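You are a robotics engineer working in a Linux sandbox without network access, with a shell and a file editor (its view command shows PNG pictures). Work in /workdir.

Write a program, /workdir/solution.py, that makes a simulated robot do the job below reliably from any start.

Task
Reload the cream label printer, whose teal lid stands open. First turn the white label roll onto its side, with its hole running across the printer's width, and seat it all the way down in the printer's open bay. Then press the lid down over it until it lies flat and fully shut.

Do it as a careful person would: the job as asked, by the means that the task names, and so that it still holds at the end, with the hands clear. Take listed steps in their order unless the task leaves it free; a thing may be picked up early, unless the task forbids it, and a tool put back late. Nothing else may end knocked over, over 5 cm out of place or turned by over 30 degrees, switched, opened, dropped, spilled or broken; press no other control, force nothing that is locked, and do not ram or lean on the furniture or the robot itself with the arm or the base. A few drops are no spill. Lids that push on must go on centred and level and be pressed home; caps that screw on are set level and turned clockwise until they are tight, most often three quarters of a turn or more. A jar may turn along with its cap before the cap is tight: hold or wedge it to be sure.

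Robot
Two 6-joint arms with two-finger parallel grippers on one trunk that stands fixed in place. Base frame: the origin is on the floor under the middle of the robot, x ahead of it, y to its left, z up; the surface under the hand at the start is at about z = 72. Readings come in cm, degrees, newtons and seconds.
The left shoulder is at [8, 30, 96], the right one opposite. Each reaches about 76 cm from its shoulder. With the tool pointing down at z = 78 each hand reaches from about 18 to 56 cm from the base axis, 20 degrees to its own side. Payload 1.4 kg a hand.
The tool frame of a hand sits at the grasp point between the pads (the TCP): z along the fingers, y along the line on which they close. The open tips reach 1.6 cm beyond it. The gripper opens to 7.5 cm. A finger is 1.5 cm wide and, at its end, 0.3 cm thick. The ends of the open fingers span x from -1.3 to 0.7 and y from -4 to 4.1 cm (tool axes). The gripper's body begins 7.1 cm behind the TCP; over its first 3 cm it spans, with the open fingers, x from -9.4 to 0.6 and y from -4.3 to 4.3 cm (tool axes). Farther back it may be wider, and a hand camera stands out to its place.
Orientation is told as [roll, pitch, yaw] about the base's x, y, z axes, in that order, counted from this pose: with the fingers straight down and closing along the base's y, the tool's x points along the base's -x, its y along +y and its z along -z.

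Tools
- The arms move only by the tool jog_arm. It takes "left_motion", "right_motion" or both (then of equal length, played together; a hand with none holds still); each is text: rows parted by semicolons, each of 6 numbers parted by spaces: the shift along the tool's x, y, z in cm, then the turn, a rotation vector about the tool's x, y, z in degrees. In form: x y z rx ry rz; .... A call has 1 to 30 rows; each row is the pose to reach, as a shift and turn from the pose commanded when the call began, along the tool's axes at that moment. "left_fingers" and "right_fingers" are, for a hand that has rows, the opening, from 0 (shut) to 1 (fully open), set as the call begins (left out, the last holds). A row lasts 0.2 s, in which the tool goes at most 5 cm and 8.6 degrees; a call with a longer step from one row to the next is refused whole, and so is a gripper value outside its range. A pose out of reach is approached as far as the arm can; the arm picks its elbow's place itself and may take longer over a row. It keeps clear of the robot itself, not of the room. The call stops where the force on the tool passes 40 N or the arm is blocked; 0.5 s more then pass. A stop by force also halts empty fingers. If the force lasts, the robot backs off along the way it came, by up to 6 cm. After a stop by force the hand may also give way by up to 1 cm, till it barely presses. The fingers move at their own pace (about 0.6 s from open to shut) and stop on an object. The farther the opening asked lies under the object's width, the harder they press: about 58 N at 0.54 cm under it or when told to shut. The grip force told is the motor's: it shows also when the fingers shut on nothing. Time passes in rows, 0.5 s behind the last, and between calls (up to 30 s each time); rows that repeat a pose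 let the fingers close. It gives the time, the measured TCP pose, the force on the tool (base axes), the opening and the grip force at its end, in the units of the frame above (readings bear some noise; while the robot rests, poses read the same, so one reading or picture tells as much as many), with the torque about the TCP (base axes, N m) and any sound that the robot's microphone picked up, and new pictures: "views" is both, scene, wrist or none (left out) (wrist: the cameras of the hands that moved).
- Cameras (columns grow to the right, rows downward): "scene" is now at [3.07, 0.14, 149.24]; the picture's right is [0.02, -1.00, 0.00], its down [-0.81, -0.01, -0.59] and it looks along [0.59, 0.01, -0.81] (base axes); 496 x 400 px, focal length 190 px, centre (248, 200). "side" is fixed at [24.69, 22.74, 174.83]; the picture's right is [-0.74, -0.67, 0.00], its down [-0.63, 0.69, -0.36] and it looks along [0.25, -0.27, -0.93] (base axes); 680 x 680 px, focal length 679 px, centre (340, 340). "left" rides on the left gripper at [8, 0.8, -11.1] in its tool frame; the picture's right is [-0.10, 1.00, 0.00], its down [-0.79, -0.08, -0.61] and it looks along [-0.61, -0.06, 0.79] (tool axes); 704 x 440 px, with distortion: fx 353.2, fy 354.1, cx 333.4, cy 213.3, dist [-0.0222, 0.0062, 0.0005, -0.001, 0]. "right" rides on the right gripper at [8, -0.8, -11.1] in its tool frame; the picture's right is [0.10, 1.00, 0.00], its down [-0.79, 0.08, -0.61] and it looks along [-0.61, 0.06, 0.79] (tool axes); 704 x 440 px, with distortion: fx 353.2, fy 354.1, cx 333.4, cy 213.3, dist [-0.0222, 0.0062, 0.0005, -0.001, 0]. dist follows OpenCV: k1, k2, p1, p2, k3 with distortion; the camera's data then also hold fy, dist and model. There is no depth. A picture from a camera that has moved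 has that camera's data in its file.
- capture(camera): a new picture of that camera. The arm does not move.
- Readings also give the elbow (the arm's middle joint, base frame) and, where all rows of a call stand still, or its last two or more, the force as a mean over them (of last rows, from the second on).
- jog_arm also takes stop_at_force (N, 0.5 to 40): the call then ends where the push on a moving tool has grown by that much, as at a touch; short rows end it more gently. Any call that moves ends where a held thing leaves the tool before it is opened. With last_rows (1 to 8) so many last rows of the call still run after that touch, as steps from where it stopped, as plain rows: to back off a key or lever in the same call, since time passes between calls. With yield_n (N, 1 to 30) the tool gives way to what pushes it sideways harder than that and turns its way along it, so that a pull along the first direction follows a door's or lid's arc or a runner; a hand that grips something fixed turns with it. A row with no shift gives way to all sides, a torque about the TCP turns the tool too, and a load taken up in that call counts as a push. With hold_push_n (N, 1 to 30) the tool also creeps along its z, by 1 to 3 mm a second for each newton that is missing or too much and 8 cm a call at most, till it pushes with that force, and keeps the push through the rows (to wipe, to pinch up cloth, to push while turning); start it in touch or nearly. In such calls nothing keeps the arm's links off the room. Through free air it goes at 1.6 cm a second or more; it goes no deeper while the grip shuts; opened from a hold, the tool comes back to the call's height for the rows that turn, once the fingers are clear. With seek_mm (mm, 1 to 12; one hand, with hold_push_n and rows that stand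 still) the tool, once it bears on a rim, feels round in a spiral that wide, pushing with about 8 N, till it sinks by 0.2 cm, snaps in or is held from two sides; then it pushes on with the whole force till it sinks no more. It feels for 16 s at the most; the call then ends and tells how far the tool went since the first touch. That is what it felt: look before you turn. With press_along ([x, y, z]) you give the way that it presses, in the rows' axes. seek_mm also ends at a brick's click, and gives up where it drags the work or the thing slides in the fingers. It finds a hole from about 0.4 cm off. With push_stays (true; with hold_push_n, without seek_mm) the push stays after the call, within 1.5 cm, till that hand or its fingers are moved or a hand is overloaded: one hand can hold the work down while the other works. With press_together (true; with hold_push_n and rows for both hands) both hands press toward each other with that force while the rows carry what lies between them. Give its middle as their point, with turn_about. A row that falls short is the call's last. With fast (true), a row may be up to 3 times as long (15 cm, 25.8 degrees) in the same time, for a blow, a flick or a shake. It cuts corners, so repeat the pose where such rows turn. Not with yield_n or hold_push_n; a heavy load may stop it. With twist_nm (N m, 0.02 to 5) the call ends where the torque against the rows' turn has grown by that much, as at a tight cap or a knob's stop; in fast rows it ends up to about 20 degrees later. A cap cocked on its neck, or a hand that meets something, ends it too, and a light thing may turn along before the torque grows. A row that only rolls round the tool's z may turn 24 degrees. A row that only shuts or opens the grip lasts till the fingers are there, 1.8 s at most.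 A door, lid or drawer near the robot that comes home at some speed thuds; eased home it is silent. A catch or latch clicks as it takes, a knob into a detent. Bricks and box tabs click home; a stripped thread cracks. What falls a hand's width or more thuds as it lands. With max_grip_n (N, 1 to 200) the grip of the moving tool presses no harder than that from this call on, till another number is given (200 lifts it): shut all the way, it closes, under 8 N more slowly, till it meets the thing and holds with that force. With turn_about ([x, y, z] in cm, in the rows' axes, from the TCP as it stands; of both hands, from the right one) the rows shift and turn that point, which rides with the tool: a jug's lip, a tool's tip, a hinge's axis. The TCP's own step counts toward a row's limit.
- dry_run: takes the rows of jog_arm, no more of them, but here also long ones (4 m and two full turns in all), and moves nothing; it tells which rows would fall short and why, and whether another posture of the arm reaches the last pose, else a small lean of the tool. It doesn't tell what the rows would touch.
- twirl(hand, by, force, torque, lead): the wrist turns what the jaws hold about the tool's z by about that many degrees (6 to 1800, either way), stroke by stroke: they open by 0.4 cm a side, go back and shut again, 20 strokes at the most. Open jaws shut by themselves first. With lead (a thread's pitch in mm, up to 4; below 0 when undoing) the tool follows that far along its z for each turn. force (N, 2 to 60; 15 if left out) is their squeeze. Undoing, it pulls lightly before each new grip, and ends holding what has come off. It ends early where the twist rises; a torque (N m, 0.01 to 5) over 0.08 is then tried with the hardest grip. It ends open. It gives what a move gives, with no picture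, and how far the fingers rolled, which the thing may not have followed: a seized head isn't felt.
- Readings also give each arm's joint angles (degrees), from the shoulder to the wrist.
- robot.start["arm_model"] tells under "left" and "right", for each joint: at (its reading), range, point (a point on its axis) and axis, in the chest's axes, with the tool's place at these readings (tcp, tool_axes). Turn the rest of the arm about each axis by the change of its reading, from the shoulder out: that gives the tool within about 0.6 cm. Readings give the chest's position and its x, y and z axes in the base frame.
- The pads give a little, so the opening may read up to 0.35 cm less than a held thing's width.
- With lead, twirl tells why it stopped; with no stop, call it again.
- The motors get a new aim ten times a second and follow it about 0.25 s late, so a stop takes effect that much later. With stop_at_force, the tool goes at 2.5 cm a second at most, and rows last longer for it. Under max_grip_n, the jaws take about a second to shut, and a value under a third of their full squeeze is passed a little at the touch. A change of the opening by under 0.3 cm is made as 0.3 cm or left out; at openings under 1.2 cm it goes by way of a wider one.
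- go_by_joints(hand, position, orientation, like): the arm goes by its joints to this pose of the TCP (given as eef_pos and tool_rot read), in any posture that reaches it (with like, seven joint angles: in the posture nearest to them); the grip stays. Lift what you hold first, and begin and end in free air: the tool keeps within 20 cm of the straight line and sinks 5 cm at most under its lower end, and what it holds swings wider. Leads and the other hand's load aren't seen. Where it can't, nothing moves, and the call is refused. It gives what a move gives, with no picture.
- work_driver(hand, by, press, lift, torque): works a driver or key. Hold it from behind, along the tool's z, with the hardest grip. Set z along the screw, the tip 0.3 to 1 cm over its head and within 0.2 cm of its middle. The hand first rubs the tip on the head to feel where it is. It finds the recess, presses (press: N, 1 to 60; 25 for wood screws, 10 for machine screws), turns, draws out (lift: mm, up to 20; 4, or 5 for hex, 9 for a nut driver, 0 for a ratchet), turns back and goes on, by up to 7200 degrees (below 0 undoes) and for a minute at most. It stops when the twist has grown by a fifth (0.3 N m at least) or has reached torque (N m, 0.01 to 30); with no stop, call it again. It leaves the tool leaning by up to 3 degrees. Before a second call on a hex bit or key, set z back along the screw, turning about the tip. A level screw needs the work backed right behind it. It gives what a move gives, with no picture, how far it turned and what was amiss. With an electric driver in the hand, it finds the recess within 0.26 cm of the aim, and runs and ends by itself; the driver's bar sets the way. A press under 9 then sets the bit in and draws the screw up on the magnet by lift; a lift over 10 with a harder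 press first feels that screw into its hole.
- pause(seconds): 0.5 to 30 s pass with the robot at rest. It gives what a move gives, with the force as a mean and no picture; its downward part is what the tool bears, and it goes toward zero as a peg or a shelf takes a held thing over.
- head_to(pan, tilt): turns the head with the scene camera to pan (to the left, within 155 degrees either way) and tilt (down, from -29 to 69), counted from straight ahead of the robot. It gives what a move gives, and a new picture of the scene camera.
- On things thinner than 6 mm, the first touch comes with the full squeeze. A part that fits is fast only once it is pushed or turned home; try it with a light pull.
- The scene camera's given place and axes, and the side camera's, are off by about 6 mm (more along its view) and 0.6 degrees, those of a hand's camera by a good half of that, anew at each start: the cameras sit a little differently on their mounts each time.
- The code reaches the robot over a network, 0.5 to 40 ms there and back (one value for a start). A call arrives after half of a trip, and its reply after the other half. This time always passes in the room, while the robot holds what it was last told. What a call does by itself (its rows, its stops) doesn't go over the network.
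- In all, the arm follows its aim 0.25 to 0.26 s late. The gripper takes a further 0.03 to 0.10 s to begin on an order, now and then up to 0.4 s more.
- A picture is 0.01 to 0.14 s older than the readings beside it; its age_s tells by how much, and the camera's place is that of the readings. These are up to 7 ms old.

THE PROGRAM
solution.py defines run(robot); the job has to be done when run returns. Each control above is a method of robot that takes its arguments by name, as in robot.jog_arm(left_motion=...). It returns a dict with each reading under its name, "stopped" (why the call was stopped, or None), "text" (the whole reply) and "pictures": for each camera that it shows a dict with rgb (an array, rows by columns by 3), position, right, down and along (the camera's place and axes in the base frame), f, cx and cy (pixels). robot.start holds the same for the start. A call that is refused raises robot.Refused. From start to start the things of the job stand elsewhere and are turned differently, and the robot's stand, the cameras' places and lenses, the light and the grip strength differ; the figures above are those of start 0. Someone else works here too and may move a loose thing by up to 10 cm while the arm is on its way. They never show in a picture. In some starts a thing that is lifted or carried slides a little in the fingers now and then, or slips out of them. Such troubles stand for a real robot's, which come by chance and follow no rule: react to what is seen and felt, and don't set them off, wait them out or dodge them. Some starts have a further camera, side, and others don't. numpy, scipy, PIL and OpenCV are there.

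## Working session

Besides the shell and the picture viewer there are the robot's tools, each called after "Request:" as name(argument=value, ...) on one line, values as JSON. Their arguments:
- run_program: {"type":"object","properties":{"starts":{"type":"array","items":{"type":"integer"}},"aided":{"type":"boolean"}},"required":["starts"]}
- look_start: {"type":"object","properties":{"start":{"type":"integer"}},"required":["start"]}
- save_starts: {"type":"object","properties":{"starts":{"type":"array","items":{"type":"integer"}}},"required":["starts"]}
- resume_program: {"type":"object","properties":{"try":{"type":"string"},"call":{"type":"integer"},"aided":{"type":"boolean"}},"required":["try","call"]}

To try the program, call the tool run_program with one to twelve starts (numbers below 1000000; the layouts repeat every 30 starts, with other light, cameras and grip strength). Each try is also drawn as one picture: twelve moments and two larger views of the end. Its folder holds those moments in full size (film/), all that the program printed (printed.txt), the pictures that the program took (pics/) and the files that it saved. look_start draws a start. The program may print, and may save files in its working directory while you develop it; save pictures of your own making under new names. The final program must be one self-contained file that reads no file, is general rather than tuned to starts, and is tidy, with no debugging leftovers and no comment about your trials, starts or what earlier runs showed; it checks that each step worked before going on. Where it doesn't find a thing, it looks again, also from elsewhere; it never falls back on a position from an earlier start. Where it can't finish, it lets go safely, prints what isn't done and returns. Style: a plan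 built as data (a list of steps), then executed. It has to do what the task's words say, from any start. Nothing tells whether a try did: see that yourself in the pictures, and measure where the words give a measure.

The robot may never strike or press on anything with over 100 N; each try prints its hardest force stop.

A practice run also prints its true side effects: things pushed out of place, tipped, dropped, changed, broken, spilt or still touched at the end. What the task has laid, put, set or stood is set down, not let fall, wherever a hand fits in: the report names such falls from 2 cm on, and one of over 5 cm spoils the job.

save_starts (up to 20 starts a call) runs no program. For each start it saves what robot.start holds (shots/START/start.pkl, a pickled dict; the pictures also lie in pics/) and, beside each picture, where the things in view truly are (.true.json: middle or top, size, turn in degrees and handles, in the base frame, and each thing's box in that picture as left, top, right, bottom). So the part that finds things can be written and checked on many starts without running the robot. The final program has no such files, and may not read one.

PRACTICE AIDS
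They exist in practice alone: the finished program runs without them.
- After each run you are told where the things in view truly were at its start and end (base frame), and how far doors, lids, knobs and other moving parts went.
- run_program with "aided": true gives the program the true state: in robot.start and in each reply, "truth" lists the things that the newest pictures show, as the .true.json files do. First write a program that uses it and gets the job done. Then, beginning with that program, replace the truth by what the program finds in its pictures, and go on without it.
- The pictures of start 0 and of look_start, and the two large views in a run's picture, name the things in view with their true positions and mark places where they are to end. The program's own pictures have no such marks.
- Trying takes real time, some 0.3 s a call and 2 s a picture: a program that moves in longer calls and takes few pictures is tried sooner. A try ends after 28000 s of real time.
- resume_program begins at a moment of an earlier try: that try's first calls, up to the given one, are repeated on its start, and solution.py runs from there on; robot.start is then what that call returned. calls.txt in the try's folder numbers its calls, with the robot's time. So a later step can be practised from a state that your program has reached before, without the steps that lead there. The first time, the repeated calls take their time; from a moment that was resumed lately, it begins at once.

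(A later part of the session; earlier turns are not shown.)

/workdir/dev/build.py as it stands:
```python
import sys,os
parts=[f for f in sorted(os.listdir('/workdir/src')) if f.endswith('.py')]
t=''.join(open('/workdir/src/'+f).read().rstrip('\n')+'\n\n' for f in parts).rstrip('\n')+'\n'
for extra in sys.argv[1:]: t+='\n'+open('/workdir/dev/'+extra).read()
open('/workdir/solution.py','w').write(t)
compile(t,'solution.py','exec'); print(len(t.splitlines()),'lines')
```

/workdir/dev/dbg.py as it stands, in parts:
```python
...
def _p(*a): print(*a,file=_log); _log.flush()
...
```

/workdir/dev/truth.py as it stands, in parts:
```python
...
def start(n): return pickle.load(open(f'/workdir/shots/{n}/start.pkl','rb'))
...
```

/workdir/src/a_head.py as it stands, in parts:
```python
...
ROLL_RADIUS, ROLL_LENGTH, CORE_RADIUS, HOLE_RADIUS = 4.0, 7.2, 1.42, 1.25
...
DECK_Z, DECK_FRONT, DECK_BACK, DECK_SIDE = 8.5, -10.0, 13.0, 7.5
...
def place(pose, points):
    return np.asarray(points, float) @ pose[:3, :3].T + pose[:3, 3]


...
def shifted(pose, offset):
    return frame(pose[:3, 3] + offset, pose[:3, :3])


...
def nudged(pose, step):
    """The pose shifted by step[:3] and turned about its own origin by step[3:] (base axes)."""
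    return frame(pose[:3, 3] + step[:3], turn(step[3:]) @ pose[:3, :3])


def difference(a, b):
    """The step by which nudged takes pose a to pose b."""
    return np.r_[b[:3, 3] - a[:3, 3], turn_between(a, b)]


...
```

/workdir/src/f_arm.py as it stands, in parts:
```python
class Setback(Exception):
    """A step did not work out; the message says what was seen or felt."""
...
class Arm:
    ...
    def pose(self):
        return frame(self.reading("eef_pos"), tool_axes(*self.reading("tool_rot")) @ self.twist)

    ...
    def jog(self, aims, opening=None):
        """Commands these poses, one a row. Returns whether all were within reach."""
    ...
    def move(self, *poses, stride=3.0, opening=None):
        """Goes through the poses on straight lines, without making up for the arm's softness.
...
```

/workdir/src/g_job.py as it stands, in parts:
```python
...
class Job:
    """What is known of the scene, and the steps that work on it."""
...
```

Request:
run_program(starts=[1248,2026,2057,2088,2119,2150,2181,2212])

```text
start 1248: the program ran to its end; ended at 146 s after 134 calls; force stops 0; side effects: none; picture: runs/025_start1248/film.png
truly, at the start (base frame, cm): label roll middle [26.7, -7.6, 75.6], turned 160.0 degrees; roll bay top [46.5, 7.0, 73.2], turned -90.0 degrees; printer lid middle [57.5, 7.0, 87.9], turned to 100.0 degrees (shut 0.0, open 100.0); sponge middle [49.0, 33.0, 73.6]; scrubbing brush middle [50.7, 23.0, 76.2], turned 0.0 degrees; label printer cord middle [54.2, 20.6, 76.9]; pulp punnet middle [55.0, -32.0, 75.2], turned -92.0 degrees; red cull tub middle [54.5, -13.0, 78.0], turned -90.0 degrees; sweet potato middle [55.0, -46.1, 74.2], turned 6.0 degrees; label printer middle [41.0, 7.0, 76.2],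 turned -90.0 degrees; spray bottle middle [65.0, 34.0, 85.5], turned -90.0 degrees; spray bottle trigger middle [65.0, 37.7, 94.5], turned to -0.0 degrees (shut 0.0, open 20.0); print button middle [34.8, 2.8, 81.4], slid to -0.0 (shut 0.0, open 0.3); sweet potato middle [55.0, -52.6, 74.3], turned 2.0 degrees; label printer plug middle [65.0, 21.0, 74.1], turned -90.0 degrees; lot card middle [30.0, -55.0, 72.0], turned -90.0 degrees
truly, at the end (base frame, cm): label roll middle [47.0, 6.9, 77.2], turned -180.0 degrees; roll bay top [46.5, 7.0, 73.2], turned -90.0 degrees; printer lid middle [46.5, 7.0, 82.6], turned to -0.0 degrees (shut 0.0, open 100.0); sponge middle [49.0, 33.0, 73.6]; scrubbing brush middle [50.7, 23.0, 76.2], turned 0.0 degrees; pulp punnet middle [55.0, -32.0, 75.2], turned -92.0 degrees; lot card middle [30.0, -55.0, 72.0], turned -90.0 degrees; sweet potato middle [55.0, -46.1, 74.2], turned 6.0 degrees; label printer cord middle [54.2, 20.6, 76.9]; spray bottle trigger middle [65.0, 37.7, 94.5], turned to -0.0 degrees (shut 0.0, open 20.0); sweet potato middle [55.0, -52.6, 74.3], turned 2.0 degrees; spray bottle middle [65.0, 34.0, 85.5], turned -90.0 degrees; label printer middle [41.0, 7.0, 76.2], turned -90.0 degrees; red cull tub middle [54.5, -13.0, 78.0], turned -90.0 degrees; print button middle [34.8, 2.8, 81.4], slid to -0.0 (shut 0.0, open 0.3); sweet potato middle [55.0, -58.9, 74.3], turned -2.0 degrees
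truly, parts that move: printer lid turns from 0 (shut) to 100 (open) degrees: 100 at the start, -0 to 100 on the way, -0 at the end; spray bottle trigger turns from 0 (shut) to 20 (open) degrees: -0 at the start, -0 to -0 on the way, -0 at the end; print button slides from 0 (shut) to 3 (open) mm: -0 at the start, -0 to -0 on the way, -0 at the end; label drawer slides from 0 (shut) to 380 (open) mm: 0 at the start, 0 to 0 on the way, 0 at the end; start button slides from 0 (shut) to 3 (open) mm: -0 at the start, -0 to -0 on the way, -0 at the end; jog button slides from 0 (shut) to 3 (open) mm: -0 at the start, -0 to -0 on the way, -0 at the end; count reset button slides from 0 (shut) to 3 (open) mm: -0 at the start, -0 to -0 on the way, -0 at the end; stop button slides from 0 (shut) to 3 (open) mm: -0 at the start, -0 to -0 on the way, -0 at the end
The roll is seated and the lid is shut.

start 2026: the program ran to its end; ended at 140 s after 135 calls; force stops 0; side effects: none; picture: runs/025_start2026/film.png
truly, at the start (base frame, cm): label roll middle [32.1, -22.5, 75.6], turned 33.0 degrees; roll bay top [46.5, 7.0, 73.2], turned -90.0 degrees; printer lid middle [57.5, 7.0, 87.9], turned to 100.0 degrees (shut 0.0, open 100.0); scrubbing brush middle [50.7, 23.0, 76.2], turned 0.0 degrees; sponge middle [49.0, 33.0, 73.6]; label printer cord middle [54.2, 20.6, 76.9]; pulp punnet middle [55.0, -32.0, 75.2], turned -92.0 degrees; red cull tub middle [54.5, -13.0, 78.0], turned -90.0 degrees; sweet potato middle [55.0, -46.1, 74.2], turned 6.0 degrees; label printer middle [41.0, 7.0, 76.2], turned -90.0 degrees; spray bottle middle [65.0, 34.0, 85.5], turned -90.0 degrees; print button middle [34.8, 2.8, 81.4], slid to -0.0 (shut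 0.0, open 0.3); label printer plug middle [65.0, 21.0, 74.1], turned -90.0 degrees; sweet potato middle [55.0, -52.6, 74.3], turned 2.0 degrees; lot card middle [30.0, -55.0, 72.0], turned -90.0 degrees; sweet potato middle [55.0, -58.9, 74.3], turned -2.0 degrees
truly, at the end (base frame, cm): label roll middle [47.1, 7.1, 77.2], turned 0.0 degrees; roll bay top [46.5, 7.0, 73.2], turned -90.0 degrees; printer lid middle [46.5, 7.0, 82.6], turned to -0.0 degrees (shut 0.0, open 100.0); sponge middle [49.0, 33.0, 73.6]; scrubbing brush middle [50.7, 23.0, 76.2], turned 0.0 degrees; lot card middle [30.0, -55.0, 72.0], turned -90.0 degrees; pulp punnet middle [55.0, -32.0, 75.2], turned -92.0 degrees; sweet potato middle [55.0, -46.1, 74.2], turned 6.0 degrees; label printer cord middle [54.2, 20.6, 76.9]; spray bottle trigger middle [65.0, 37.7, 94.5], turned to -0.0 degrees (shut 0.0, open 20.0); sweet potato middle [55.0, -52.6, 74.3], turned 2.0 degrees; spray bottle middle [65.0, 34.0, 85.5], turned -90.0 degrees; label printer middle [41.0, 7.0, 76.2], turned -90.0 degrees; print button middle [34.8, 2.8, 81.4], slid to -0.0 (shut 0.0, open 0.3); red cull tub middle [54.5, -13.0, 78.0], turned -90.0 degrees; sweet potato middle [55.0, -58.9, 74.3], turned -2.0 degrees
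truly, parts that move: printer lid turns from 0 (shut) to 100 (open) degrees: 100 at the start, -0 to 100 on the way, -0 at the end; print button slides from 0 (shut) to 3 (open) mm: -0 at the start, -0 to -0 on the way, -0 at the end; stop button slides from 0 (shut) to 3 (open) mm: -0 at the start, -0 to -0 on the way, -0 at the end; label drawer slides from 0 (shut) to 380 (open) mm: 0 at the start, 0 to 0 on the way, 0 at the end; start button slides from 0 (shut) to 3 (open) mm: -0 at the start, -0 to -0 on the way, -0 at the end; spray bottle trigger turns from 0 (shut) to 20 (open) degrees: -0 at the start, -0 to -0 on the way, -0 at the end; jog button slides from 0 (shut) to 3 (open) mm: -0 at the start, -0 to -0 on the way, -0 at the end; count reset button slides from 0 (shut) to 3 (open) mm: -0 at the start, -0 to -0 on the way, -0 at the end
The roll is seated and the lid is shut.

start 2057: the program ran to its end; ended at 146 s after 131 calls; force stops 0; side effects: none; picture: runs/025_start2057/film.png
truly, at the start (base frame, cm): label roll middle [33.4, -11.0, 75.6], turned -150.0 degrees; roll bay top [46.5, 7.0, 73.2], turned -90.0 degrees; printer lid middle [57.5, 7.0, 87.9], turned to 100.0 degrees (shut 0.0, open 100.0); sponge middle [49.0, 33.0, 73.6]; scrubbing brush middle [50.7, 23.0, 76.2], turned 0.0 degrees; label printer cord middle [54.2, 20.6, 76.9]; pulp punnet middle [55.0, -32.0, 75.2], turned -92.0 degrees; red cull tub middle [54.5, -13.0, 78.0], turned -90.0 degrees; sweet potato middle [55.0, -46.1, 74.2], turned 6.0 degrees; label printer middle [41.0, 7.0, 76.2], turned -90.0 degrees; spray bottle middle [65.0, 34.0, 85.5], turned -90.0 degrees; spray bottle trigger middle [65.0, 37.7, 94.5], turned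 to -0.0 degrees (shut 0.0, open 20.0); print button middle [34.8, 2.8, 81.4], slid to -0.0 (shut 0.0, open 0.3); label printer plug middle [65.0, 21.0, 74.1], turned -90.0 degrees; sweet potato middle [55.0, -52.6, 74.3], turned 2.0 degrees; lot card middle [30.0, -55.0, 72.0], turned -90.0 degrees
truly, at the end (base frame, cm): label roll middle [46.8, 7.0, 77.2], turned -180.0 degrees; roll bay top [46.5, 7.0, 73.2], turned -90.0 degrees; printer lid middle [46.5, 7.0, 82.6], turned to -0.0 degrees (shut 0.0, open 100.0); sponge middle [49.0, 33.0, 73.6]; scrubbing brush middle [50.7, 23.0, 76.2], turned 0.0 degrees; pulp punnet middle [55.0, -32.0, 75.2], turned -92.0 degrees; lot card middle [30.0, -55.0, 72.0], turned -90.0 degrees; sweet potato middle [55.0, -46.1, 74.2], turned 6.0 degrees; label printer cord middle [54.2, 20.6, 76.9]; spray bottle trigger middle [65.0, 37.7, 94.5], turned to -0.0 degrees (shut 0.0, open 20.0); sweet potato middle [55.0, -52.6, 74.3], turned 2.0 degrees; spray bottle middle [65.0, 34.0, 85.5], turned -90.0 degrees; label printer middle [41.0, 7.0, 76.2], turned -90.0 degrees; print button middle [34.8, 2.8, 81.4], slid to -0.0 (shut 0.0, open 0.3); red cull tub middle [54.5, -13.0, 78.0], turned -90.0 degrees; sweet potato middle [55.0, -58.9, 74.3], turned -2.0 degrees
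truly, parts that move: printer lid turns from 0 (shut) to 100 (open) degrees: 100 at the start, -0 to 100 on the way, -0 at the end; spray bottle trigger turns from 0 (shut) to 20 (open) degrees: -0 at the start, -0 to -0 on the way, -0 at the end; print button slides from 0 (shut) to 3 (open) mm: -0 at the start, -0 to -0 on the way, -0 at the end; start button slides from 0 (shut) to 3 (open) mm: -0 at the start, -0 to -0 on the way, -0 at the end; jog button slides from 0 (shut) to 3 (open) mm: -0 at the start, -0 to -0 on the way, -0 at the end; count reset button slides from 0 (shut) to 3 (open) mm: -0 at the start, -0 to -0 on the way, -0 at the end; stop button slides from 0 (shut) to 3 (open) mm: -0 at the start, -0 to -0 on the way, -0 at the end; inspection light switch turns from 0 (shut) to 90 (open) degrees: 0 at the start, 0 to 0 on the way, 0 at the end
The roll is seated and the lid is shut.

start 2088: the program ran to its end; ended at 154 s after 139 calls; force stops 0; side effects: none; picture: runs/025_start2088/film.png
truly, at the start (base frame, cm): label roll middle [26.7, -7.6, 75.6], turned 160.0 degrees; roll bay top [46.5, 7.0, 73.2], turned -90.0 degrees; printer lid middle [57.5, 7.0, 87.9], turned to 100.0 degrees (shut 0.0, open 100.0); sponge middle [49.0, 33.0, 73.6]; scrubbing brush middle [50.7, 23.0, 76.2], turned 0.0 degrees; label printer cord middle [54.2, 20.6, 76.9]; pulp punnet middle [55.0, -32.0, 75.2], turned -92.0 degrees; red cull tub middle [54.5, -13.0, 78.0], turned -90.0 degrees; sweet potato middle [55.0, -46.1, 74.2], turned 6.0 degrees; label printer middle [41.0, 7.0, 76.2], turned -90.0 degrees; spray bottle middle [65.0, 34.0, 85.5], turned -90.0 degrees; print button middle [34.8, 2.8, 81.4], slid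 to -0.0 (shut 0.0, open 0.3); label printer plug middle [65.0, 21.0, 74.1], turned -90.0 degrees; sweet potato middle [55.0, -52.6, 74.3], turned 2.0 degrees; lot card middle [30.0, -55.0, 72.0], turned -90.0 degrees; sweet potato middle [55.0, -58.9, 74.3], turned -2.0 degrees
truly, at the end (base frame, cm): label roll middle [46.2, 6.8, 77.2], turned -180.0 degrees; roll bay top [46.5, 7.0, 73.2], turned -90.0 degrees; printer lid middle [46.5, 7.0, 82.6], turned to -0.0 degrees (shut 0.0, open 100.0); sponge middle [49.0, 33.0, 73.6]; scrubbing brush middle [50.7, 23.0, 76.2], turned 0.0 degrees; pulp punnet middle [55.0, -32.0, 75.2], turned -92.0 degrees; lot card middle [30.0, -55.0, 72.0], turned -90.0 degrees; sweet potato middle [55.0, -46.1, 74.2], turned 6.0 degrees; label printer cord middle [54.2, 20.6, 76.9]; spray bottle trigger middle [65.0, 37.7, 94.5], turned to -0.0 degrees (shut 0.0, open 20.0); sweet potato middle [55.0, -52.6, 74.3], turned 2.0 degrees; spray bottle middle [65.0, 34.0, 85.5], turned -90.0 degrees; label printer middle [41.0, 7.0, 76.2], turned -90.0 degrees; print button middle [34.8, 2.8, 81.4], slid to -0.0 (shut 0.0, open 0.3); red cull tub middle [54.5, -13.0, 78.0], turned -90.0 degrees; sweet potato middle [55.0, -58.9, 74.3], turned -2.0 degrees
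truly, parts that move: printer lid turns from 0 (shut) to 100 (open) degrees: 100 at the start, -0 to 100 on the way, -0 at the end; print button slides from 0 (shut) to 3 (open) mm: -0 at the start, -0 to -0 on the way, -0 at the end; stop button slides from 0 (shut) to 3 (open) mm: -0 at the start, -0 to -0 on the way, -0 at the end; label drawer slides from 0 (shut) to 380 (open) mm: 0 at the start, 0 to 0 on the way, 0 at the end; spray bottle trigger turns from 0 (shut) to 20 (open) degrees: -0 at the start, -0 to -0 on the way, -0 at the end; start button slides from 0 (shut) to 3 (open) mm: -0 at the start, -0 to -0 on the way, -0 at the end; jog button slides from 0 (shut) to 3 (open) mm: -0 at the start, -0 to -0 on the way, -0 at the end; count reset button slides from 0 (shut) to 3 (open) mm: -0 at the start, -0 to -0 on the way, -0 at the end
The roll is seated and the lid is shut.

start 2119: the program ran to its end; ended at 145 s after 134 calls; force stops 0; side effects: none; picture: runs/025_start2119/film.png
truly, at the start (base frame, cm): label roll middle [30.0, -3.3, 75.6], turned -151.0 degrees; roll bay top [56.5, 17.0, 73.2], turned -90.0 degrees; printer lid middle [67.5, 17.0, 87.9], turned to 100.0 degrees (shut 0.0, open 100.0); print button middle [44.8, 12.8, 81.4], slid to -0.0 (shut 0.0, open 0.3); label printer middle [51.0, 17.0, 76.2], turned -90.0 degrees; lot card middle [40.0, -45.0, 72.0], turned -90.0 degrees; scrubbing brush middle [60.7, 33.0, 76.2], turned 0.0 degrees; label printer cord middle [64.2, 30.6, 76.9]; sponge middle [59.0, 43.0, 73.6]; sweet potato middle [65.0, -36.1, 74.2], turned 6.0 degrees; stamp drawer middle [41.8, -27.0, 59.3], slid to 0.0 (shut 0.0, open 38.0); pulp punnet middle [65.0, -22.0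, 75.2], turned -92.0 degrees; sweet potato middle [65.0, -42.6, 74.3], turned 2.0 degrees; label drawer middle [41.8, 19.5, 59.3], slid to 0.0 (shut 0.0, open 38.0); sweet potato middle [65.0, -48.9, 74.3], turned -2.0 degrees; label printer plug middle [75.0, 31.0, 74.1], turned -90.0 degrees
truly, at the end (base frame, cm): label roll middle [57.5, 16.8, 77.2], turned 180.0 degrees; roll bay top [56.5, 17.0, 73.2], turned -90.0 degrees; printer lid middle [56.5, 17.0, 82.6], turned to -0.0 degrees (shut 0.0, open 100.0); lot card middle [40.0, -45.0, 72.0], turned -90.0 degrees; print button middle [44.8, 12.8, 81.4], slid to -0.0 (shut 0.0, open 0.3); label printer middle [51.0, 17.0, 76.2], turned -90.0 degrees; scrubbing brush middle [60.7, 33.0, 76.2], turned 0.0 degrees; sponge middle [59.0, 43.0, 73.6]; label printer cord middle [64.2, 30.6, 76.9]; stamp drawer middle [41.8, -27.0, 59.3], slid to 0.0 (shut 0.0, open 38.0); sweet potato middle [65.0, -36.1, 74.2], turned 6.0 degrees; sweet potato middle [65.0, -42.6, 74.3], turned 2.0 degrees; label drawer middle [41.8, 19.5, 59.3], slid to 0.0 (shut 0.0, open 38.0); sweet potato middle [65.0, -48.9, 74.3], turned -2.0 degrees; pulp punnet middle [65.0, -22.0, 75.2], turned -92.0 degrees; spray bottle trigger middle [75.0, 47.7, 94.5], turned to -0.0 degrees (shut 0.0, open 20.0)
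truly, parts that move: printer lid turns from 0 (shut) to 100 (open) degrees: 100 at the start, -0 to 100 on the way, -0 at the end; print button slides from 0 (shut) to 3 (open) mm: -0 at the start, -0 to -0 on the way, -0 at the end; stamp drawer slides from 0 (shut) to 380 (open) mm: 0 at the start, 0 to 0 on the way, 0 at the end; label drawer slides from 0 (shut) to 380 (open) mm: 0 at the start, 0 to 0 on the way, 0 at the end; spray bottle trigger turns from 0 (shut) to 20 (open) degrees: -0 at the start, -0 to -0 on the way, -0 at the end
The roll is seated and the lid is shut.

start 2150: the program ran to its end; ended at 152 s after 136 calls; force stops 0; side effects: none; picture: runs/025_start2150/film.png
truly, at the start (base frame, cm): label roll middle [35.7, -3.3, 75.6], turned -21.0 degrees; roll bay top [51.5, 12.0, 73.2], turned -90.0 degrees; printer lid middle [62.5, 12.0, 87.9], turned to 100.0 degrees (shut 0.0, open 100.0); scrubbing brush middle [55.7, 28.0, 76.2], turned 0.0 degrees; sponge middle [54.0, 38.0, 73.6]; label printer cord middle [59.2, 25.6, 76.9]; label printer middle [46.0, 12.0, 76.2], turned -90.0 degrees; print button middle [39.8, 7.8, 81.4], slid to -0.0 (shut 0.0, open 0.3); pulp punnet middle [60.0, -27.0, 75.2], turned -92.0 degrees; lot card middle [35.0, -50.0, 72.0], turned -90.0 degrees; sweet potato middle [60.0, -41.1, 74.2], turned 6.0 degrees; stamp drawer middle [36.8, -32.0, 59.3], slid to 0.0 (shut 0.0, open 38.0); sweet potato middle [60.0, -47.6, 74.3], turned 2.0 degrees; red cull tub middle [59.5, -8.0, 78.0], turned -90.0 degrees; spray bottle middle [70.0, 39.0, 85.5], turned -90.0 degrees; label drawer middle [36.8, 14.5, 59.3], slid to 0.0 (shut 0.0, open 38.0)
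truly, at the end (base frame, cm): label roll middle [51.9, 12.1, 77.2], turned 0.0 degrees; roll bay top [51.5, 12.0, 73.2], turned -90.0 degrees; printer lid middle [51.5, 12.0, 82.6], turned to -0.0 degrees (shut 0.0, open 100.0); lot card middle [35.0, -50.0, 72.0], turned -90.0 degrees; sponge middle [54.0, 38.0, 73.6]; scrubbing brush middle [55.7, 28.0, 76.2], turned 0.0 degrees; print button middle [39.8, 7.8, 81.4], slid to -0.0 (shut 0.0, open 0.3); label printer cord middle [59.2, 25.6, 76.9]; sweet potato middle [60.0, -41.1, 74.2], turned 6.0 degrees; label printer middle [46.0, 12.0, 76.2], turned -90.0 degrees; sweet potato middle [60.0, -47.6, 74.3], turned 2.0 degrees; pulp punnet middle [60.0, -27.0, 75.2], turned -92.0 degrees; stamp drawer middle [36.8, -32.0, 59.3], slid to 0.0 (shut 0.0, open 38.0); sweet potato middle [60.0, -53.9, 74.3], turned -2.0 degrees; spray bottle trigger middle [70.0, 42.7, 94.5], turned to -0.0 degrees (shut 0.0, open 20.0); spray bottle middle [70.0, 39.0, 85.5], turned -90.0 degrees
truly, parts that move: printer lid turns from 0 (shut) to 100 (open) degrees: 100 at the start, -0 to 100 on the way, -0 at the end; print button slides from 0 (shut) to 3 (open) mm: -0 at the start, -0 to -0 on the way, -0 at the end; stamp drawer slides from 0 (shut) to 380 (open) mm: 0 at the start, 0 to 0 on the way, 0 at the end; label drawer slides from 0 (shut) to 380 (open) mm: 0 at the start, 0 to 0 on the way, 0 at the end; spray bottle trigger turns from 0 (shut) to 20 (open) degrees: -0 at the start, -0 to -0 on the way, -0 at the end
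The roll is seated and the lid is shut.

start 2181: the program ran to its end; ended at 156 s after 141 calls; force stops 0; side effects: none; picture: runs/025_start2181/film.png
truly, at the start (base frame, cm): label roll middle [35.9, -13.0, 75.6], turned 152.0 degrees; roll bay top [56.5, 7.0, 73.2], turned -90.0 degrees; printer lid middle [67.5, 7.0, 87.9], turned to 100.0 degrees (shut 0.0, open 100.0); sponge middle [59.0, 33.0, 73.6]; scrubbing brush middle [60.7, 23.0, 76.2], turned 0.0 degrees; print button middle [44.8, 2.8, 81.4], slid to -0.0 (shut 0.0, open 0.3); label printer cord middle [64.2, 20.6, 76.9]; label printer middle [51.0, 7.0, 76.2], turned -90.0 degrees; pulp punnet middle [65.0, -32.0, 75.2], turned -92.0 degrees; lot card middle [40.0, -55.0, 72.0], turned -90.0 degrees; stamp drawer middle [41.8, -37.0, 59.3], slid to 0.0 (shut 0.0, open 38.0); red cull tub middle [64.5, -13.0, 78.0], turned -90.0 degrees; sweet potato middle [65.0, -46.1, 74.2], turned 6.0 degrees; label drawer middle [41.8, 9.5, 59.3], slid to 0.0 (shut 0.0, open 38.0); sweet potato middle [65.0, -52.6, 74.3], turned 2.0 degrees; spray bottle middle [75.0, 34.0, 85.5], turned -90.0 degrees
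truly, at the end (base frame, cm): label roll middle [57.4, 6.7, 77.2], turned 179.0 degrees; roll bay top [56.5, 7.0, 73.2], turned -90.0 degrees; printer lid middle [56.5, 7.0, 82.6], turned to -0.0 degrees (shut 0.0, open 100.0); lot card middle [40.0, -55.0, 72.0], turned -90.0 degrees; sponge middle [59.0, 33.0, 73.6]; scrubbing brush middle [60.7, 23.0, 76.2], turned 0.0 degrees; stamp drawer middle [41.8, -37.0, 59.3], slid to 0.0 (shut 0.0, open 38.0); pulp punnet middle [65.0, -32.0, 75.2], turned -92.0 degrees; print button middle [44.8, 2.8, 81.4], slid to -0.0 (shut 0.0, open 0.3); sweet potato middle [65.0, -46.1, 74.2], turned 6.0 degrees; label printer cord middle [64.2, 20.6, 76.9]; label printer middle [51.0, 7.0, 76.2], turned -90.0 degrees; sweet potato middle [65.0, -52.6, 74.3], turned 2.0 degrees; spray bottle trigger middle [75.0, 37.7, 94.5], turned to -0.0 degrees (shut 0.0, open 20.0); red cull tub middle [64.5, -13.0, 78.0], turned -90.0 degrees; sweet potato middle [65.0, -58.9, 74.3], turned -2.0 degrees
truly, parts that move: printer lid turns from 0 (shut) to 100 (open) degrees: 100 at the start, -0 to 100 on the way, -0 at the end; print button slides from 0 (shut) to 3 (open) mm: -0 at the start, -0 to -0 on the way, -0 at the end; stamp drawer slides from 0 (shut) to 380 (open) mm: 0 at the start, 0 to 0 on the way, 0 at the end; label drawer slides from 0 (shut) to 380 (open) mm: 0 at the start, 0 to 0 on the way, 0 at the end; spray bottle trigger turns from 0 (shut) to 20 (open) degrees: -0 at the start, -0 to -0 on the way, -0 at the end
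The roll is seated and the lid is shut.

start 2212: the program ran to its end; ended at 145 s after 139 calls; force stops 0; side effects: none; picture: runs/025_start2212/film.png
truly, at the start (base frame, cm): label roll middle [23.6, 1.6, 75.6], turned 80.0 degrees; roll bay top [51.5, 17.0, 73.2], turned -90.0 degrees; printer lid middle [62.5, 17.0, 87.9], turned to 100.0 degrees (shut 0.0, open 100.0); print button middle [39.8, 12.8, 81.4], slid to -0.0 (shut 0.0, open 0.3); label printer middle [46.0, 17.0, 76.2], turned -90.0 degrees; scrubbing brush middle [55.7, 33.0, 76.2], turned 0.0 degrees; label printer cord middle [59.2, 30.6, 76.9]; lot card middle [35.0, -45.0, 72.0], turned -90.0 degrees; sponge middle [54.0, 43.0, 73.6]; sweet potato middle [60.0, -36.1, 74.2], turned 6.0 degrees; pulp punnet middle [60.0, -22.0, 75.2], turned -92.0 degrees; stamp drawer middle [36.8, -27.0, 59.3], slid to 0.0 (shut 0.0, open 38.0); sweet potato middle [60.0, -48.9, 74.3], turned -2.0 degrees; label drawer middle [36.8, 19.5, 59.3], slid to 0.0 (shut 0.0, open 38.0); label printer plug middle [70.0, 31.0, 74.1], turned -90.0 degrees; spray bottle middle [70.0, 44.0, 85.5], turned -90.0 degrees
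truly, at the end (base frame, cm): label roll middle [52.5, 16.8, 77.2], turned 0.0 degrees; roll bay top [51.5, 17.0, 73.2], turned -90.0 degrees; printer lid middle [51.5, 17.0, 82.6], turned to -0.0 degrees (shut 0.0, open 100.0); lot card middle [35.0, -45.0, 72.0], turned -90.0 degrees; print button middle [39.8, 12.8, 81.4], slid to -0.0 (shut 0.0, open 0.3); scrubbing brush middle [55.7, 33.0, 76.2], turned 0.0 degrees; label printer middle [46.0, 17.0, 76.2], turned -90.0 degrees; sponge middle [54.0, 43.0, 73.6]; label printer cord middle [59.2, 30.6, 76.9]; sweet potato middle [60.0, -36.1, 74.2], turned 6.0 degrees; sweet potato middle [60.0, -42.6, 74.3], turned 2.0 degrees; sweet potato middle [60.0, -48.9, 74.3], turned -2.0 degrees; pulp punnet middle [60.0, -22.0, 75.2], turned -92.0 degrees; stamp drawer middle [36.8, -27.0, 59.3], slid to 0.0 (shut 0.0, open 38.0); label drawer middle [36.8, 19.5, 59.3], slid to 0.0 (shut 0.0, open 38.0); spray bottle trigger middle [70.0, 47.7, 94.5], turned to -0.0 degrees (shut 0.0, open 20.0)
truly, parts that move: printer lid turns from 0 (shut) to 100 (open) degrees: 100 at the start, -0 to 100 on the way, -0 at the end; print button slides from 0 (shut) to 3 (open) mm: -0 at the start, -0 to -0 on the way, -0 at the end; stamp drawer slides from 0 (shut) to 380 (open) mm: 0 at the start, 0 to 0 on the way, 0 at the end; label drawer slides from 0 (shut) to 380 (open) mm: 0 at the start, 0 to 0 on the way, 0 at the end; spray bottle trigger turns from 0 (shut) to 20 (open) degrees: -0 at the start, -0 to -0 on the way, -0 at the end
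The roll is seated and the lid is shut.
```

```bash
cd /workdir && cat > dev/inj.py <<'E'
# ---- fault injection (development only)
import os,re
_m=re.search(r'start(\d+)',os.getcwd()); _F=(int(_m.group(1))//30)%10 if _m else -1
_p('cwd',os.getcwd(),'fault',_F)
_done=[]
def _drop(arm):
    _done.append(1); _p('   ** INJECT drop at',arm.pose[:3,3]); arm.jog([arm.aim]*3,7.5 if arm.opening>4 else 5.5); arm.jog([arm.aim]*3); arm.aim,arm.aim_is_exact=arm.pose,False
    raise Setback('injected drop')
_carry=Job.carry
def _cw(self,goal):
    if not _done and self.arm is self.left and _F in (0,1,2,3,4):
        arm=self.arm; mid=self.hold[:3,3]
        h=self.printer[2,3]+DECK_Z+4.2+ROLL_RADIUS
        up=lambda p: shifted(p,max(h-place(p,mid)[2],0)*Z)
        a=up(arm.aim); arm.move(a,stride=2)
        share={0:0,1:0.62,2:0.8,3:0.92,4:1}[_F]
        if share: arm.move(nudged(a,share*difference(a,up(goal))),stride=2)
        _drop(arm)
    _carry(self,goal)
    if not _done and self.arm is self.right and _F in (5,6):
        arm=self.arm; arm.move(nudged(arm.aim,np.r_[0,-2,0.5,{5:40,6:62}[_F],0,0])); _drop(arm)
Job.carry=_cw
_hi=Job.home_in
def _hw(self,grip,opening):
    if not _done and (_F==7 and self.arm is self.right or _F==8 and self.arm is self.left):
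        _done.append(1); self.roll=shifted(self.roll,[-3,-8,0] if _F==7 else [2,6,0]); _p('   ** INJECT wrong roll')
    _hi(self,grip,opening)
Job.home_in=_hw
_lc=Job.leave_core
def _lcw(self):
    _lc(self)
    if _F==9 and not _done: _done.append(1); self.printer=shifted(self.printer,[-5,8,0]); _p('   ** INJECT wrong printer')
Job.leave_core=_lcw
E
python3 dev/build.py dbg.py inj.py
```

```text
1346 lines
```

Request:
run_program(starts=[3002,3032,3062,3092,3122], aided=true)

```text
start 3002: the program ran to its end; ended at 195 s after 181 calls; force stops 0; side effects: none; picture: runs/026_start3002/film.png
truly, at the start (base frame, cm): label roll middle [38.5, -11.7, 75.6], turned -57.0 degrees; roll bay top [51.5, 12.0, 73.2], turned -90.0 degrees; printer lid middle [62.5, 12.0, 87.9], turned to 100.0 degrees (shut 0.0, open 100.0); scrubbing brush middle [55.7, 28.0, 76.2], turned 0.0 degrees; sponge middle [54.0, 38.0, 73.6]; label printer cord middle [59.2, 25.6, 76.9]; label printer middle [46.0, 12.0, 76.2], turned -90.0 degrees; print button middle [39.8, 7.8, 81.4], slid to -0.0 (shut 0.0, open 0.3); pulp punnet middle [60.0, -27.0, 75.2], turned -92.0 degrees; lot card middle [35.0, -50.0, 72.0], turned -90.0 degrees; sweet potato middle [60.0, -41.1, 74.2], turned 6.0 degrees; stamp drawer middle [36.8, -32.0, 59.3], slid to 0.0 (shut 0.0, open 38.0); sweet potato middle [60.0, -47.6, 74.3], turned 2.0 degrees; red cull tub middle [59.5, -8.0, 78.0], turned -90.0 degrees; spray bottle middle [70.0, 39.0, 85.5], turned -90.0 degrees; label drawer middle [36.8, 14.5, 59.3], slid to 0.0 (shut 0.0, open 38.0)
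truly, at the end (base frame, cm): label roll middle [51.2, 12.1, 77.2], turned 180.0 degrees; roll bay top [51.3, 12.1, 73.2], turned -90.0 degrees; printer lid middle [51.3, 12.1, 82.6], turned to -0.0 degrees (shut 0.0, open 100.0); lot card middle [35.0, -50.0, 72.0], turned -90.0 degrees; sponge middle [54.0, 38.0, 73.6]; scrubbing brush middle [55.7, 28.0, 76.2], turned 0.0 degrees; print button middle [39.6, 7.9, 81.4], slid to -0.0 (shut 0.0, open 0.3); label printer cord middle [59.1, 25.6, 76.9]; label printer middle [45.8, 12.1, 76.2], turned -90.0 degrees; sweet potato middle [60.0, -41.1, 74.2], turned 6.0 degrees; pulp punnet middle [60.0, -27.0, 75.2], turned -92.0 degrees; sweet potato middle [60.0, -47.6, 74.3], turned 2.0 degrees; stamp drawer middle [36.8, -32.0, 59.3], slid to 0.0 (shut 0.0, open 38.0); sweet potato middle [60.0, -53.9, 74.3], turned -2.0 degrees; spray bottle trigger middle [70.0, 42.7, 94.5], turned to -0.0 degrees (shut 0.0, open 20.0); spray bottle middle [70.0, 39.0, 85.5], turned -90.0 degrees
truly, parts that move: printer lid turns from 0 (shut) to 100 (open) degrees: 100 at the start, -0 to 100 on the way, -0 at the end; print button slides from 0 (shut) to 3 (open) mm: -0 at the start, -0 to -0 on the way, -0 at the end; stamp drawer slides from 0 (shut) to 380 (open) mm: 0 at the start, 0 to 0 on the way, 0 at the end; label drawer slides from 0 (shut) to 380 (open) mm: 0 at the start, 0 to 0 on the way, 0 at the end; spray bottle trigger turns from 0 (shut) to 20 (open) degrees: -0 at the start, -0 to -0 on the way, -0 at the end
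Could not lower the roll into the bay: injected drop.
The roll is seated and the lid is shut.

start 3032: the program ran to its end; ended at 254 s after 183 calls; force stops 0; side effects: none; picture: runs/026_start3032/film.png
truly, at the start (base frame, cm): label roll middle [38.5, -11.7, 75.6], turned -57.0 degrees; roll bay top [51.5, 12.0, 73.2], turned -90.0 degrees; printer lid middle [62.5, 12.0, 87.9], turned to 100.0 degrees (shut 0.0, open 100.0); scrubbing brush middle [55.7, 28.0, 76.2], turned 0.0 degrees; sponge middle [54.0, 38.0, 73.6]; label printer middle [46.0, 12.0, 76.2], turned -90.0 degrees; label printer cord middle [59.2, 25.6, 76.9]; print button middle [39.8, 7.8, 81.4], slid to -0.0 (shut 0.0, open 0.3); pulp punnet middle [60.0, -27.0, 75.2], turned -92.0 degrees; lot card middle [35.0, -50.0, 72.0], turned -90.0 degrees; sweet potato middle [60.0, -41.1, 74.2], turned 6.0 degrees; stamp drawer middle [36.8, -32.0, 59.3], slid to 0.0 (shut 0.0, open 38.0); sweet potato middle [60.0, -47.6, 74.3], turned 2.0 degrees; red cull tub middle [59.5, -8.0, 78.0], turned -90.0 degrees; spray bottle middle [70.0, 39.0, 85.5], turned -90.0 degrees; label drawer middle [36.8, 14.5, 59.3], slid to 0.0 (shut 0.0, open 38.0)
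truly, at the end (base frame, cm): label roll middle [44.0, 7.2, 84.5], turned -180.0 degrees; roll bay top [51.5, 12.0, 73.2], turned -90.0 degrees; printer lid middle [53.3, 12.0, 86.1], turned to 28.7 degrees (shut 0.0, open 100.0); print button middle [39.8, 7.8, 81.4], slid to -0.0 (shut 0.0, open 0.3); label printer middle [46.0, 12.0, 76.2], turned -90.0 degrees; label printer cord middle [59.2, 25.6, 76.9]; lot card middle [35.0, -50.0, 72.0], turned -90.0 degrees; scrubbing brush middle [55.7, 28.0, 76.2], turned 0.0 degrees; red cull tub middle [59.5, -8.0, 78.0], turned -90.0 degrees; sweet potato middle [60.0, -41.1, 74.2], turned 6.0 degrees; label printer plug middle [70.0, 26.0, 74.1], turned -90.0 degrees; pulp punnet middle [60.0, -27.0, 75.2], turned -92.0 degrees; sweet potato middle [60.0, -47.6, 74.3], turned 2.0 degrees; sponge middle [54.0, 38.0, 73.6]; stamp drawer middle [36.8, -32.0, 59.3], slid to 0.0 (shut 0.0, open 38.0); sweet potato middle [60.0, -53.9, 74.3], turned -2.0 degrees
truly, parts that move: printer lid turns from 0 (shut) to 100 (open) degrees: 100 at the start, 28.7 to 100 on the way, 28.7 at the end; print button slides from 0 (shut) to 3 (open) mm: -0 at the start, -0 to -0 on the way, -0 at the end; stamp drawer slides from 0 (shut) to 380 (open) mm: 0 at the start, 0 to 0 on the way, 0 at the end; label drawer slides from 0 (shut) to 380 (open) mm: 0 at the start, 0 to 0 on the way, 0 at the end; spray bottle trigger turns from 0 (shut) to 20 (open) degrees: -0 at the start, -0 to -0 on the way, -0 at the end
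Could not lower the roll into the bay: injected drop.
Could not press the lid shut: the left arm was stopped (stopped in row 4 (left hand): the arm was blocked (hand on something outside); the commanded pose is now the measured one).
Could not press the lid shut: the left arm was stopped (stopped in row 4 (left hand): the arm was blocked (hand on something outside); the commanded pose is now the measured one).
Could not press the lid shut: the left arm was stopped (stopped in row 4 (left hand): the arm was blocked (hand on something outside); the commanded pose is now the measured one).
Could not press the lid shut: the left arm was stopped (stopped in row 4 (left hand): the arm was blocked (hand on something outside); the commanded pose is now the measured one).
Could not press the lid shut: the left arm was stopped (stopped in row 4 (left hand): the arm was blocked (hand on something outside); the commanded pose is now the measured one).
Could not press the lid shut: the left arm was stopped (stopped in row 4 (left hand): the arm was blocked (hand on something outside); the commanded pose is now the measured one).
Not done: press the lid shut; check that the lid lies flat; take the hands away.

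start 3062: the program ran to its end; ended at 381 s after 313 calls; force stops 0; side effects: none; picture: runs/026_start3062/film.png
truly, at the start (base frame, cm): label roll middle [38.5, -11.7, 75.6], turned -57.0 degrees; roll bay top [51.5, 12.0, 73.2], turned -90.0 degrees; printer lid middle [62.5, 12.0, 87.9], turned to 100.0 degrees (shut 0.0, open 100.0); scrubbing brush middle [55.7, 28.0, 76.2], turned 0.0 degrees; sponge middle [54.0, 38.0, 73.6]; label printer middle [46.0, 12.0, 76.2], turned -90.0 degrees; label printer cord middle [59.2, 25.6, 76.9]; print button middle [39.8, 7.8, 81.4], slid to -0.0 (shut 0.0, open 0.3); pulp punnet middle [60.0, -27.0, 75.2], turned -92.0 degrees; lot card middle [35.0, -50.0, 72.0], turned -90.0 degrees; sweet potato middle [60.0, -41.1, 74.2], turned 6.0 degrees; stamp drawer middle [36.8, -32.0, 59.3], slid to 0.0 (shut 0.0, open 38.0); sweet potato middle [60.0, -47.6, 74.3], turned 2.0 degrees; red cull tub middle [59.5, -8.0, 78.0], turned -90.0 degrees; spray bottle middle [70.0, 39.0, 85.5], turned -90.0 degrees; label drawer middle [36.8, 14.5, 59.3], slid to 0.0 (shut 0.0, open 38.0)
truly, at the end (base frame, cm): label roll middle [51.5, 12.3, 81.9], turned -169.0 degrees; roll bay top [51.5, 12.0, 73.2], turned -90.0 degrees; printer lid middle [62.5, 12.0, 87.9], turned to 100.0 degrees (shut 0.0, open 100.0); print button middle [39.8, 7.8, 81.4], slid to -0.0 (shut 0.0, open 0.3); lot card middle [35.0, -50.0, 72.0], turned -90.0 degrees; label printer middle [46.0, 12.0, 76.2], turned -90.0 degrees; sweet potato middle [60.0, -41.1, 74.2], turned 6.0 degrees; scrubbing brush middle [55.7, 28.0, 76.2], turned 0.0 degrees; label printer cord middle [59.2, 25.6, 76.9]; pulp punnet middle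 [60.0, -27.0, 75.2], turned -92.0 degrees; sweet potato middle [60.0, -47.6, 74.3], turned 2.0 degrees; stamp drawer middle [36.8, -32.0, 59.3], slid to 0.0 (shut 0.0, open 38.0); sweet potato middle [60.0, -53.9, 74.3], turned -2.0 degrees; sponge middle [54.0, 38.0, 73.6]; red cull tub middle [59.5, -8.0, 78.0], turned -90.0 degrees; label drawer middle [36.8, 14.5, 59.3], slid to 0.0 (shut 0.0, open 38.0)
truly, parts that move: printer lid turns from 0 (shut) to 100 (open) degrees: 100 at the start, 100 to 100 on the way, 100 at the end; print button slides from 0 (shut) to 3 (open) mm: -0 at the start, -0 to -0 on the way, -0 at the end; stamp drawer slides from 0 (shut) to 380 (open) mm: 0 at the start, 0 to 0 on the way, 0 at the end; label drawer slides from 0 (shut) to 380 (open) mm: 0 at the start, 0 to 0 on the way, 0 at the end; spray bottle trigger turns from 0 (shut) to 20 (open) degrees: -0 at the start, -0 to -0 on the way, -0 at the end; stop button slides from 0 (shut) to 3 (open) mm: -0 at the start, -0 to -0 on the way, -0 at the end; start button slides from 0 (shut) to 3 (open) mm: -0 at the start, -0 to -0 on the way, -0 at the end; jog button slides from 0 (shut) to 3 (open) mm: -0 at the start, -0 to -0 on the way, -0 at the end
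Could not lower the roll into the bay: injected drop.
Could not find the roll: the roll is not to be seen within reach.
Could not find the roll: the roll is not to be seen within reach.
Could not find the roll: the roll is not to be seen within reach.
Could not find the roll: the roll is not to be seen within reach.
Could not find the roll: the roll is not to be seen within reach.
Could not find the roll: the roll is not to be seen within reach.
Not done: find the roll; fetch the roll; take the roll by its wall; lay the roll on its side; find the bay; find the roll again; check that the roll lies on its side; take the roll by its ends; lower the roll into the bay; check that the roll is seated; swing the lid down; press the lid shut; check that the lid lies flat; take the hands away.

start 3092: the program ran to its end; ended at 424 s after 421 calls; force stops 0; side effects: none; picture: runs/026_start3092/film.png
truly, at the start (base frame, cm): label roll middle [38.5, -11.7, 75.6], turned -57.0 degrees; roll bay top [51.5, 12.0, 73.2], turned -90.0 degrees; printer lid middle [62.5, 12.0, 87.9], turned to 100.0 degrees (shut 0.0, open 100.0); scrubbing brush middle [55.7, 28.0, 76.2], turned 0.0 degrees; sponge middle [54.0, 38.0, 73.6]; label printer cord middle [59.2, 25.6, 76.9]; label printer middle [46.0, 12.0, 76.2], turned -90.0 degrees; print button middle [39.8, 7.8, 81.4], slid to -0.0 (shut 0.0, open 0.3); pulp punnet middle [60.0, -27.0, 75.2], turned -92.0 degrees; lot card middle [35.0, -50.0, 72.0], turned -90.0 degrees; sweet potato middle [60.0, -41.1, 74.2], turned 6.0 degrees; stamp drawer middle [36.8, -32.0, 59.3], slid to 0.0 (shut 0.0, open 38.0); sweet potato middle [60.0, -47.6, 74.3], turned 2.0 degrees; red cull tub middle [59.5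, -8.0, 78.0], turned -90.0 degrees; spray bottle middle [70.0, 39.0, 85.5], turned -90.0 degrees; spray bottle trigger middle [70.0, 42.7, 94.5], turned to -0.0 degrees (shut 0.0, open 20.0)
truly, at the end (base frame, cm): label roll middle [51.2, 12.4, 81.9], turned -132.0 degrees; roll bay top [51.5, 12.0, 73.2], turned -90.0 degrees; printer lid middle [62.5, 12.0, 87.9], turned to 100.0 degrees (shut 0.0, open 100.0); print button middle [39.8, 7.8, 81.4], slid to -0.0 (shut 0.0, open 0.3); lot card middle [35.0, -50.0, 72.0], turned -90.0 degrees; label printer middle [46.0, 12.0, 76.2], turned -90.0 degrees; sweet potato middle [60.0, -41.1, 74.2], turned 6.0 degrees; pulp punnet middle [60.0, -27.0, 75.2], turned -92.0 degrees; sweet potato middle [60.0, -47.6, 74.3], turned 2.0 degrees; stamp drawer middle [36.8, -32.0, 59.3], slid to 0.0 (shut 0.0, open 38.0); red cull tub middle [59.5, -8.0, 78.0], turned -90.0 degrees; scrubbing brush middle [55.7, 28.0, 76.2], turned 0.0 degrees; label printer cord middle [59.2, 25.6, 76.9]; label drawer middle [36.8, 14.5, 59.3], slid to 0.0 (shut 0.0, open 38.0)
truly, parts that move: printer lid turns from 0 (shut) to 100 (open) degrees: 100 at the start, 100 to 100 on the way, 100 at the end; print button slides from 0 (shut) to 3 (open) mm: -0 at the start, -0 to -0 on the way, -0 at the end; stamp drawer slides from 0 (shut) to 380 (open) mm: 0 at the start, 0 to 0 on the way, 0 at the end; spray bottle trigger turns from 0 (shut) to 20 (open) degrees: -0 at the start, -0 to -0 on the way, -0 at the end; label drawer slides from 0 (shut) to 380 (open) mm: 0 at the start, 0 to 0 on the way, 0 at the end; stop button slides from 0 (shut) to 3 (open) mm: -0 at the start, -0 to -0 on the way, -0 at the end; jog button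 slides from 0 (shut) to 3 (open) mm: -0 at the start, -0 to -0 on the way, -0 at the end; start button slides from 0 (shut) to 3 (open) mm: -0 at the start, -0 to -0 on the way, -0 at the end
Could not lower the roll into the bay: injected drop.
Could not find the roll: the roll is not to be seen within reach.
Could not find the roll: the roll is not to be seen within reach.
Could not find the roll: the roll is not to be seen within reach.
Could not find the roll: the roll is not to be seen within reach.
Could not find the roll: the roll is not to be seen within reach.
Could not find the roll: the roll is not to be seen within reach.
Not done: find the roll; fetch the roll; take the roll by its wall; lay the roll on its side; find the bay; find the roll again; check that the roll lies on its side; take the roll by its ends; lower the roll into the bay; check that the roll is seated; swing the lid down; press the lid shut; check that the lid lies flat; take the hands away.

start 3122: the program ran to its end; ended at 340 s after 260 calls; force stops 0; side effects: none; picture: runs/026_start3122/film.png
truly, at the start (base frame, cm): label roll middle [38.5, -11.7, 75.6], turned -57.0 degrees; roll bay top [51.5, 12.0, 73.2], turned -90.0 degrees; printer lid middle [62.5, 12.0, 87.9], turned to 100.0 degrees (shut 0.0, open 100.0); scrubbing brush middle [55.7, 28.0, 76.2], turned 0.0 degrees; sponge middle [54.0, 38.0, 73.6]; label printer middle [46.0, 12.0, 76.2], turned -90.0 degrees; label printer cord middle [59.2, 25.6, 76.9]; print button middle [39.8, 7.8, 81.4], slid to -0.0 (shut 0.0, open 0.3); pulp punnet middle [60.0, -27.0, 75.2], turned -92.0 degrees; lot card middle [35.0, -50.0, 72.0], turned -90.0 degrees; sweet potato middle [60.0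, -41.1, 74.2], turned 6.0 degrees; stamp drawer middle [36.8, -32.0, 59.3], slid to 0.0 (shut 0.0, open 38.0); sweet potato middle [60.0, -47.6, 74.3], turned 2.0 degrees; red cull tub middle [59.5, -8.0, 78.0], turned -90.0 degrees; spray bottle middle [70.0, 39.0, 85.5], turned -90.0 degrees; label drawer middle [36.8, 14.5, 59.3], slid to 0.0 (shut 0.0, open 38.0)
truly, at the end (base frame, cm): label roll middle [50.5, 11.6, 81.9], turned 123.0 degrees; roll bay top [51.5, 12.0, 73.2], turned -90.0 degrees; printer lid middle [62.5, 12.0, 87.9], turned to 100.0 degrees (shut 0.0, open 100.0); print button middle [39.8, 7.8, 81.4], slid to -0.0 (shut 0.0, open 0.3); lot card middle [35.0, -50.0, 72.0], turned -90.0 degrees; label printer middle [46.0, 12.0, 76.2], turned -90.0 degrees; scrubbing brush middle [55.7, 28.0, 76.2], turned 0.0 degrees; label printer cord middle [59.2, 25.6, 76.9]; sweet potato middle [60.0, -41.1, 74.2], turned 6.0 degrees; pulp punnet middle [60.0, -27.0, 75.2], turned -92.0 degrees; sweet potato middle [60.0, -47.6, 74.3], turned 2.0 degrees; stamp drawer middle [36.8, -32.0, 59.3], slid to 0.0 (shut 0.0, open 38.0); sweet potato middle [60.0, -53.9, 74.3], turned -2.0 degrees; sponge middle [54.0, 38.0, 73.6]; label printer plug middle [70.0, 26.0, 74.1], turned -90.0 degrees; red cull tub middle [59.5, -8.0, 78.0], turned -90.0 degrees
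truly, parts that move: printer lid turns from 0 (shut) to 100 (open) degrees: 100 at the start, 100 to 100 on the way, 100 at the end; print button slides from 0 (shut) to 3 (open) mm: -0 at the start, -0 to -0 on the way, -0 at the end; stamp drawer slides from 0 (shut) to 380 (open) mm: 0 at the start, 0 to 0 on the way, 0 at the end; label drawer slides from 0 (shut) to 380 (open) mm: 0 at the start, 0 to 0 on the way, 0 at the end; spray bottle trigger turns from 0 (shut) to 20 (open) degrees: -0 at the start, -0 to -0 on the way, -0 at the end; stop button slides from 0 (shut) to 3 (open) mm: -0 at the start, -0 to -0 on the way, -0 at the end; jog button slides from 0 (shut) to 3 (open) mm: -0 at the start, -0 to -0 on the way, -0 at the end; start button slides from 0 (shut) to 3 (open) mm: -0 at the start, -0 to -0 on the way, -0 at the end
Could not lower the roll into the bay: injected drop.
Could not find the roll: the roll is not to be seen within reach.
Could not find the roll: the roll is not to be seen within reach.
Could not find the roll: the roll is not to be seen within reach.
Could not find the roll: the roll is not to be seen within reach.
Could not find the roll: the roll is not to be seen within reach.
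Could not find the roll: the roll is not to be seen within reach.
Not done: find the roll; fetch the roll; take the roll by its wall; lay the roll on its side; find the bay; find the roll again; check that the roll lies on its side; take the roll by its ends; lower the roll into the bay; check that the roll is seated; swing the lid down; press the lid shut; check that the lid lies flat; take the hands away.
```

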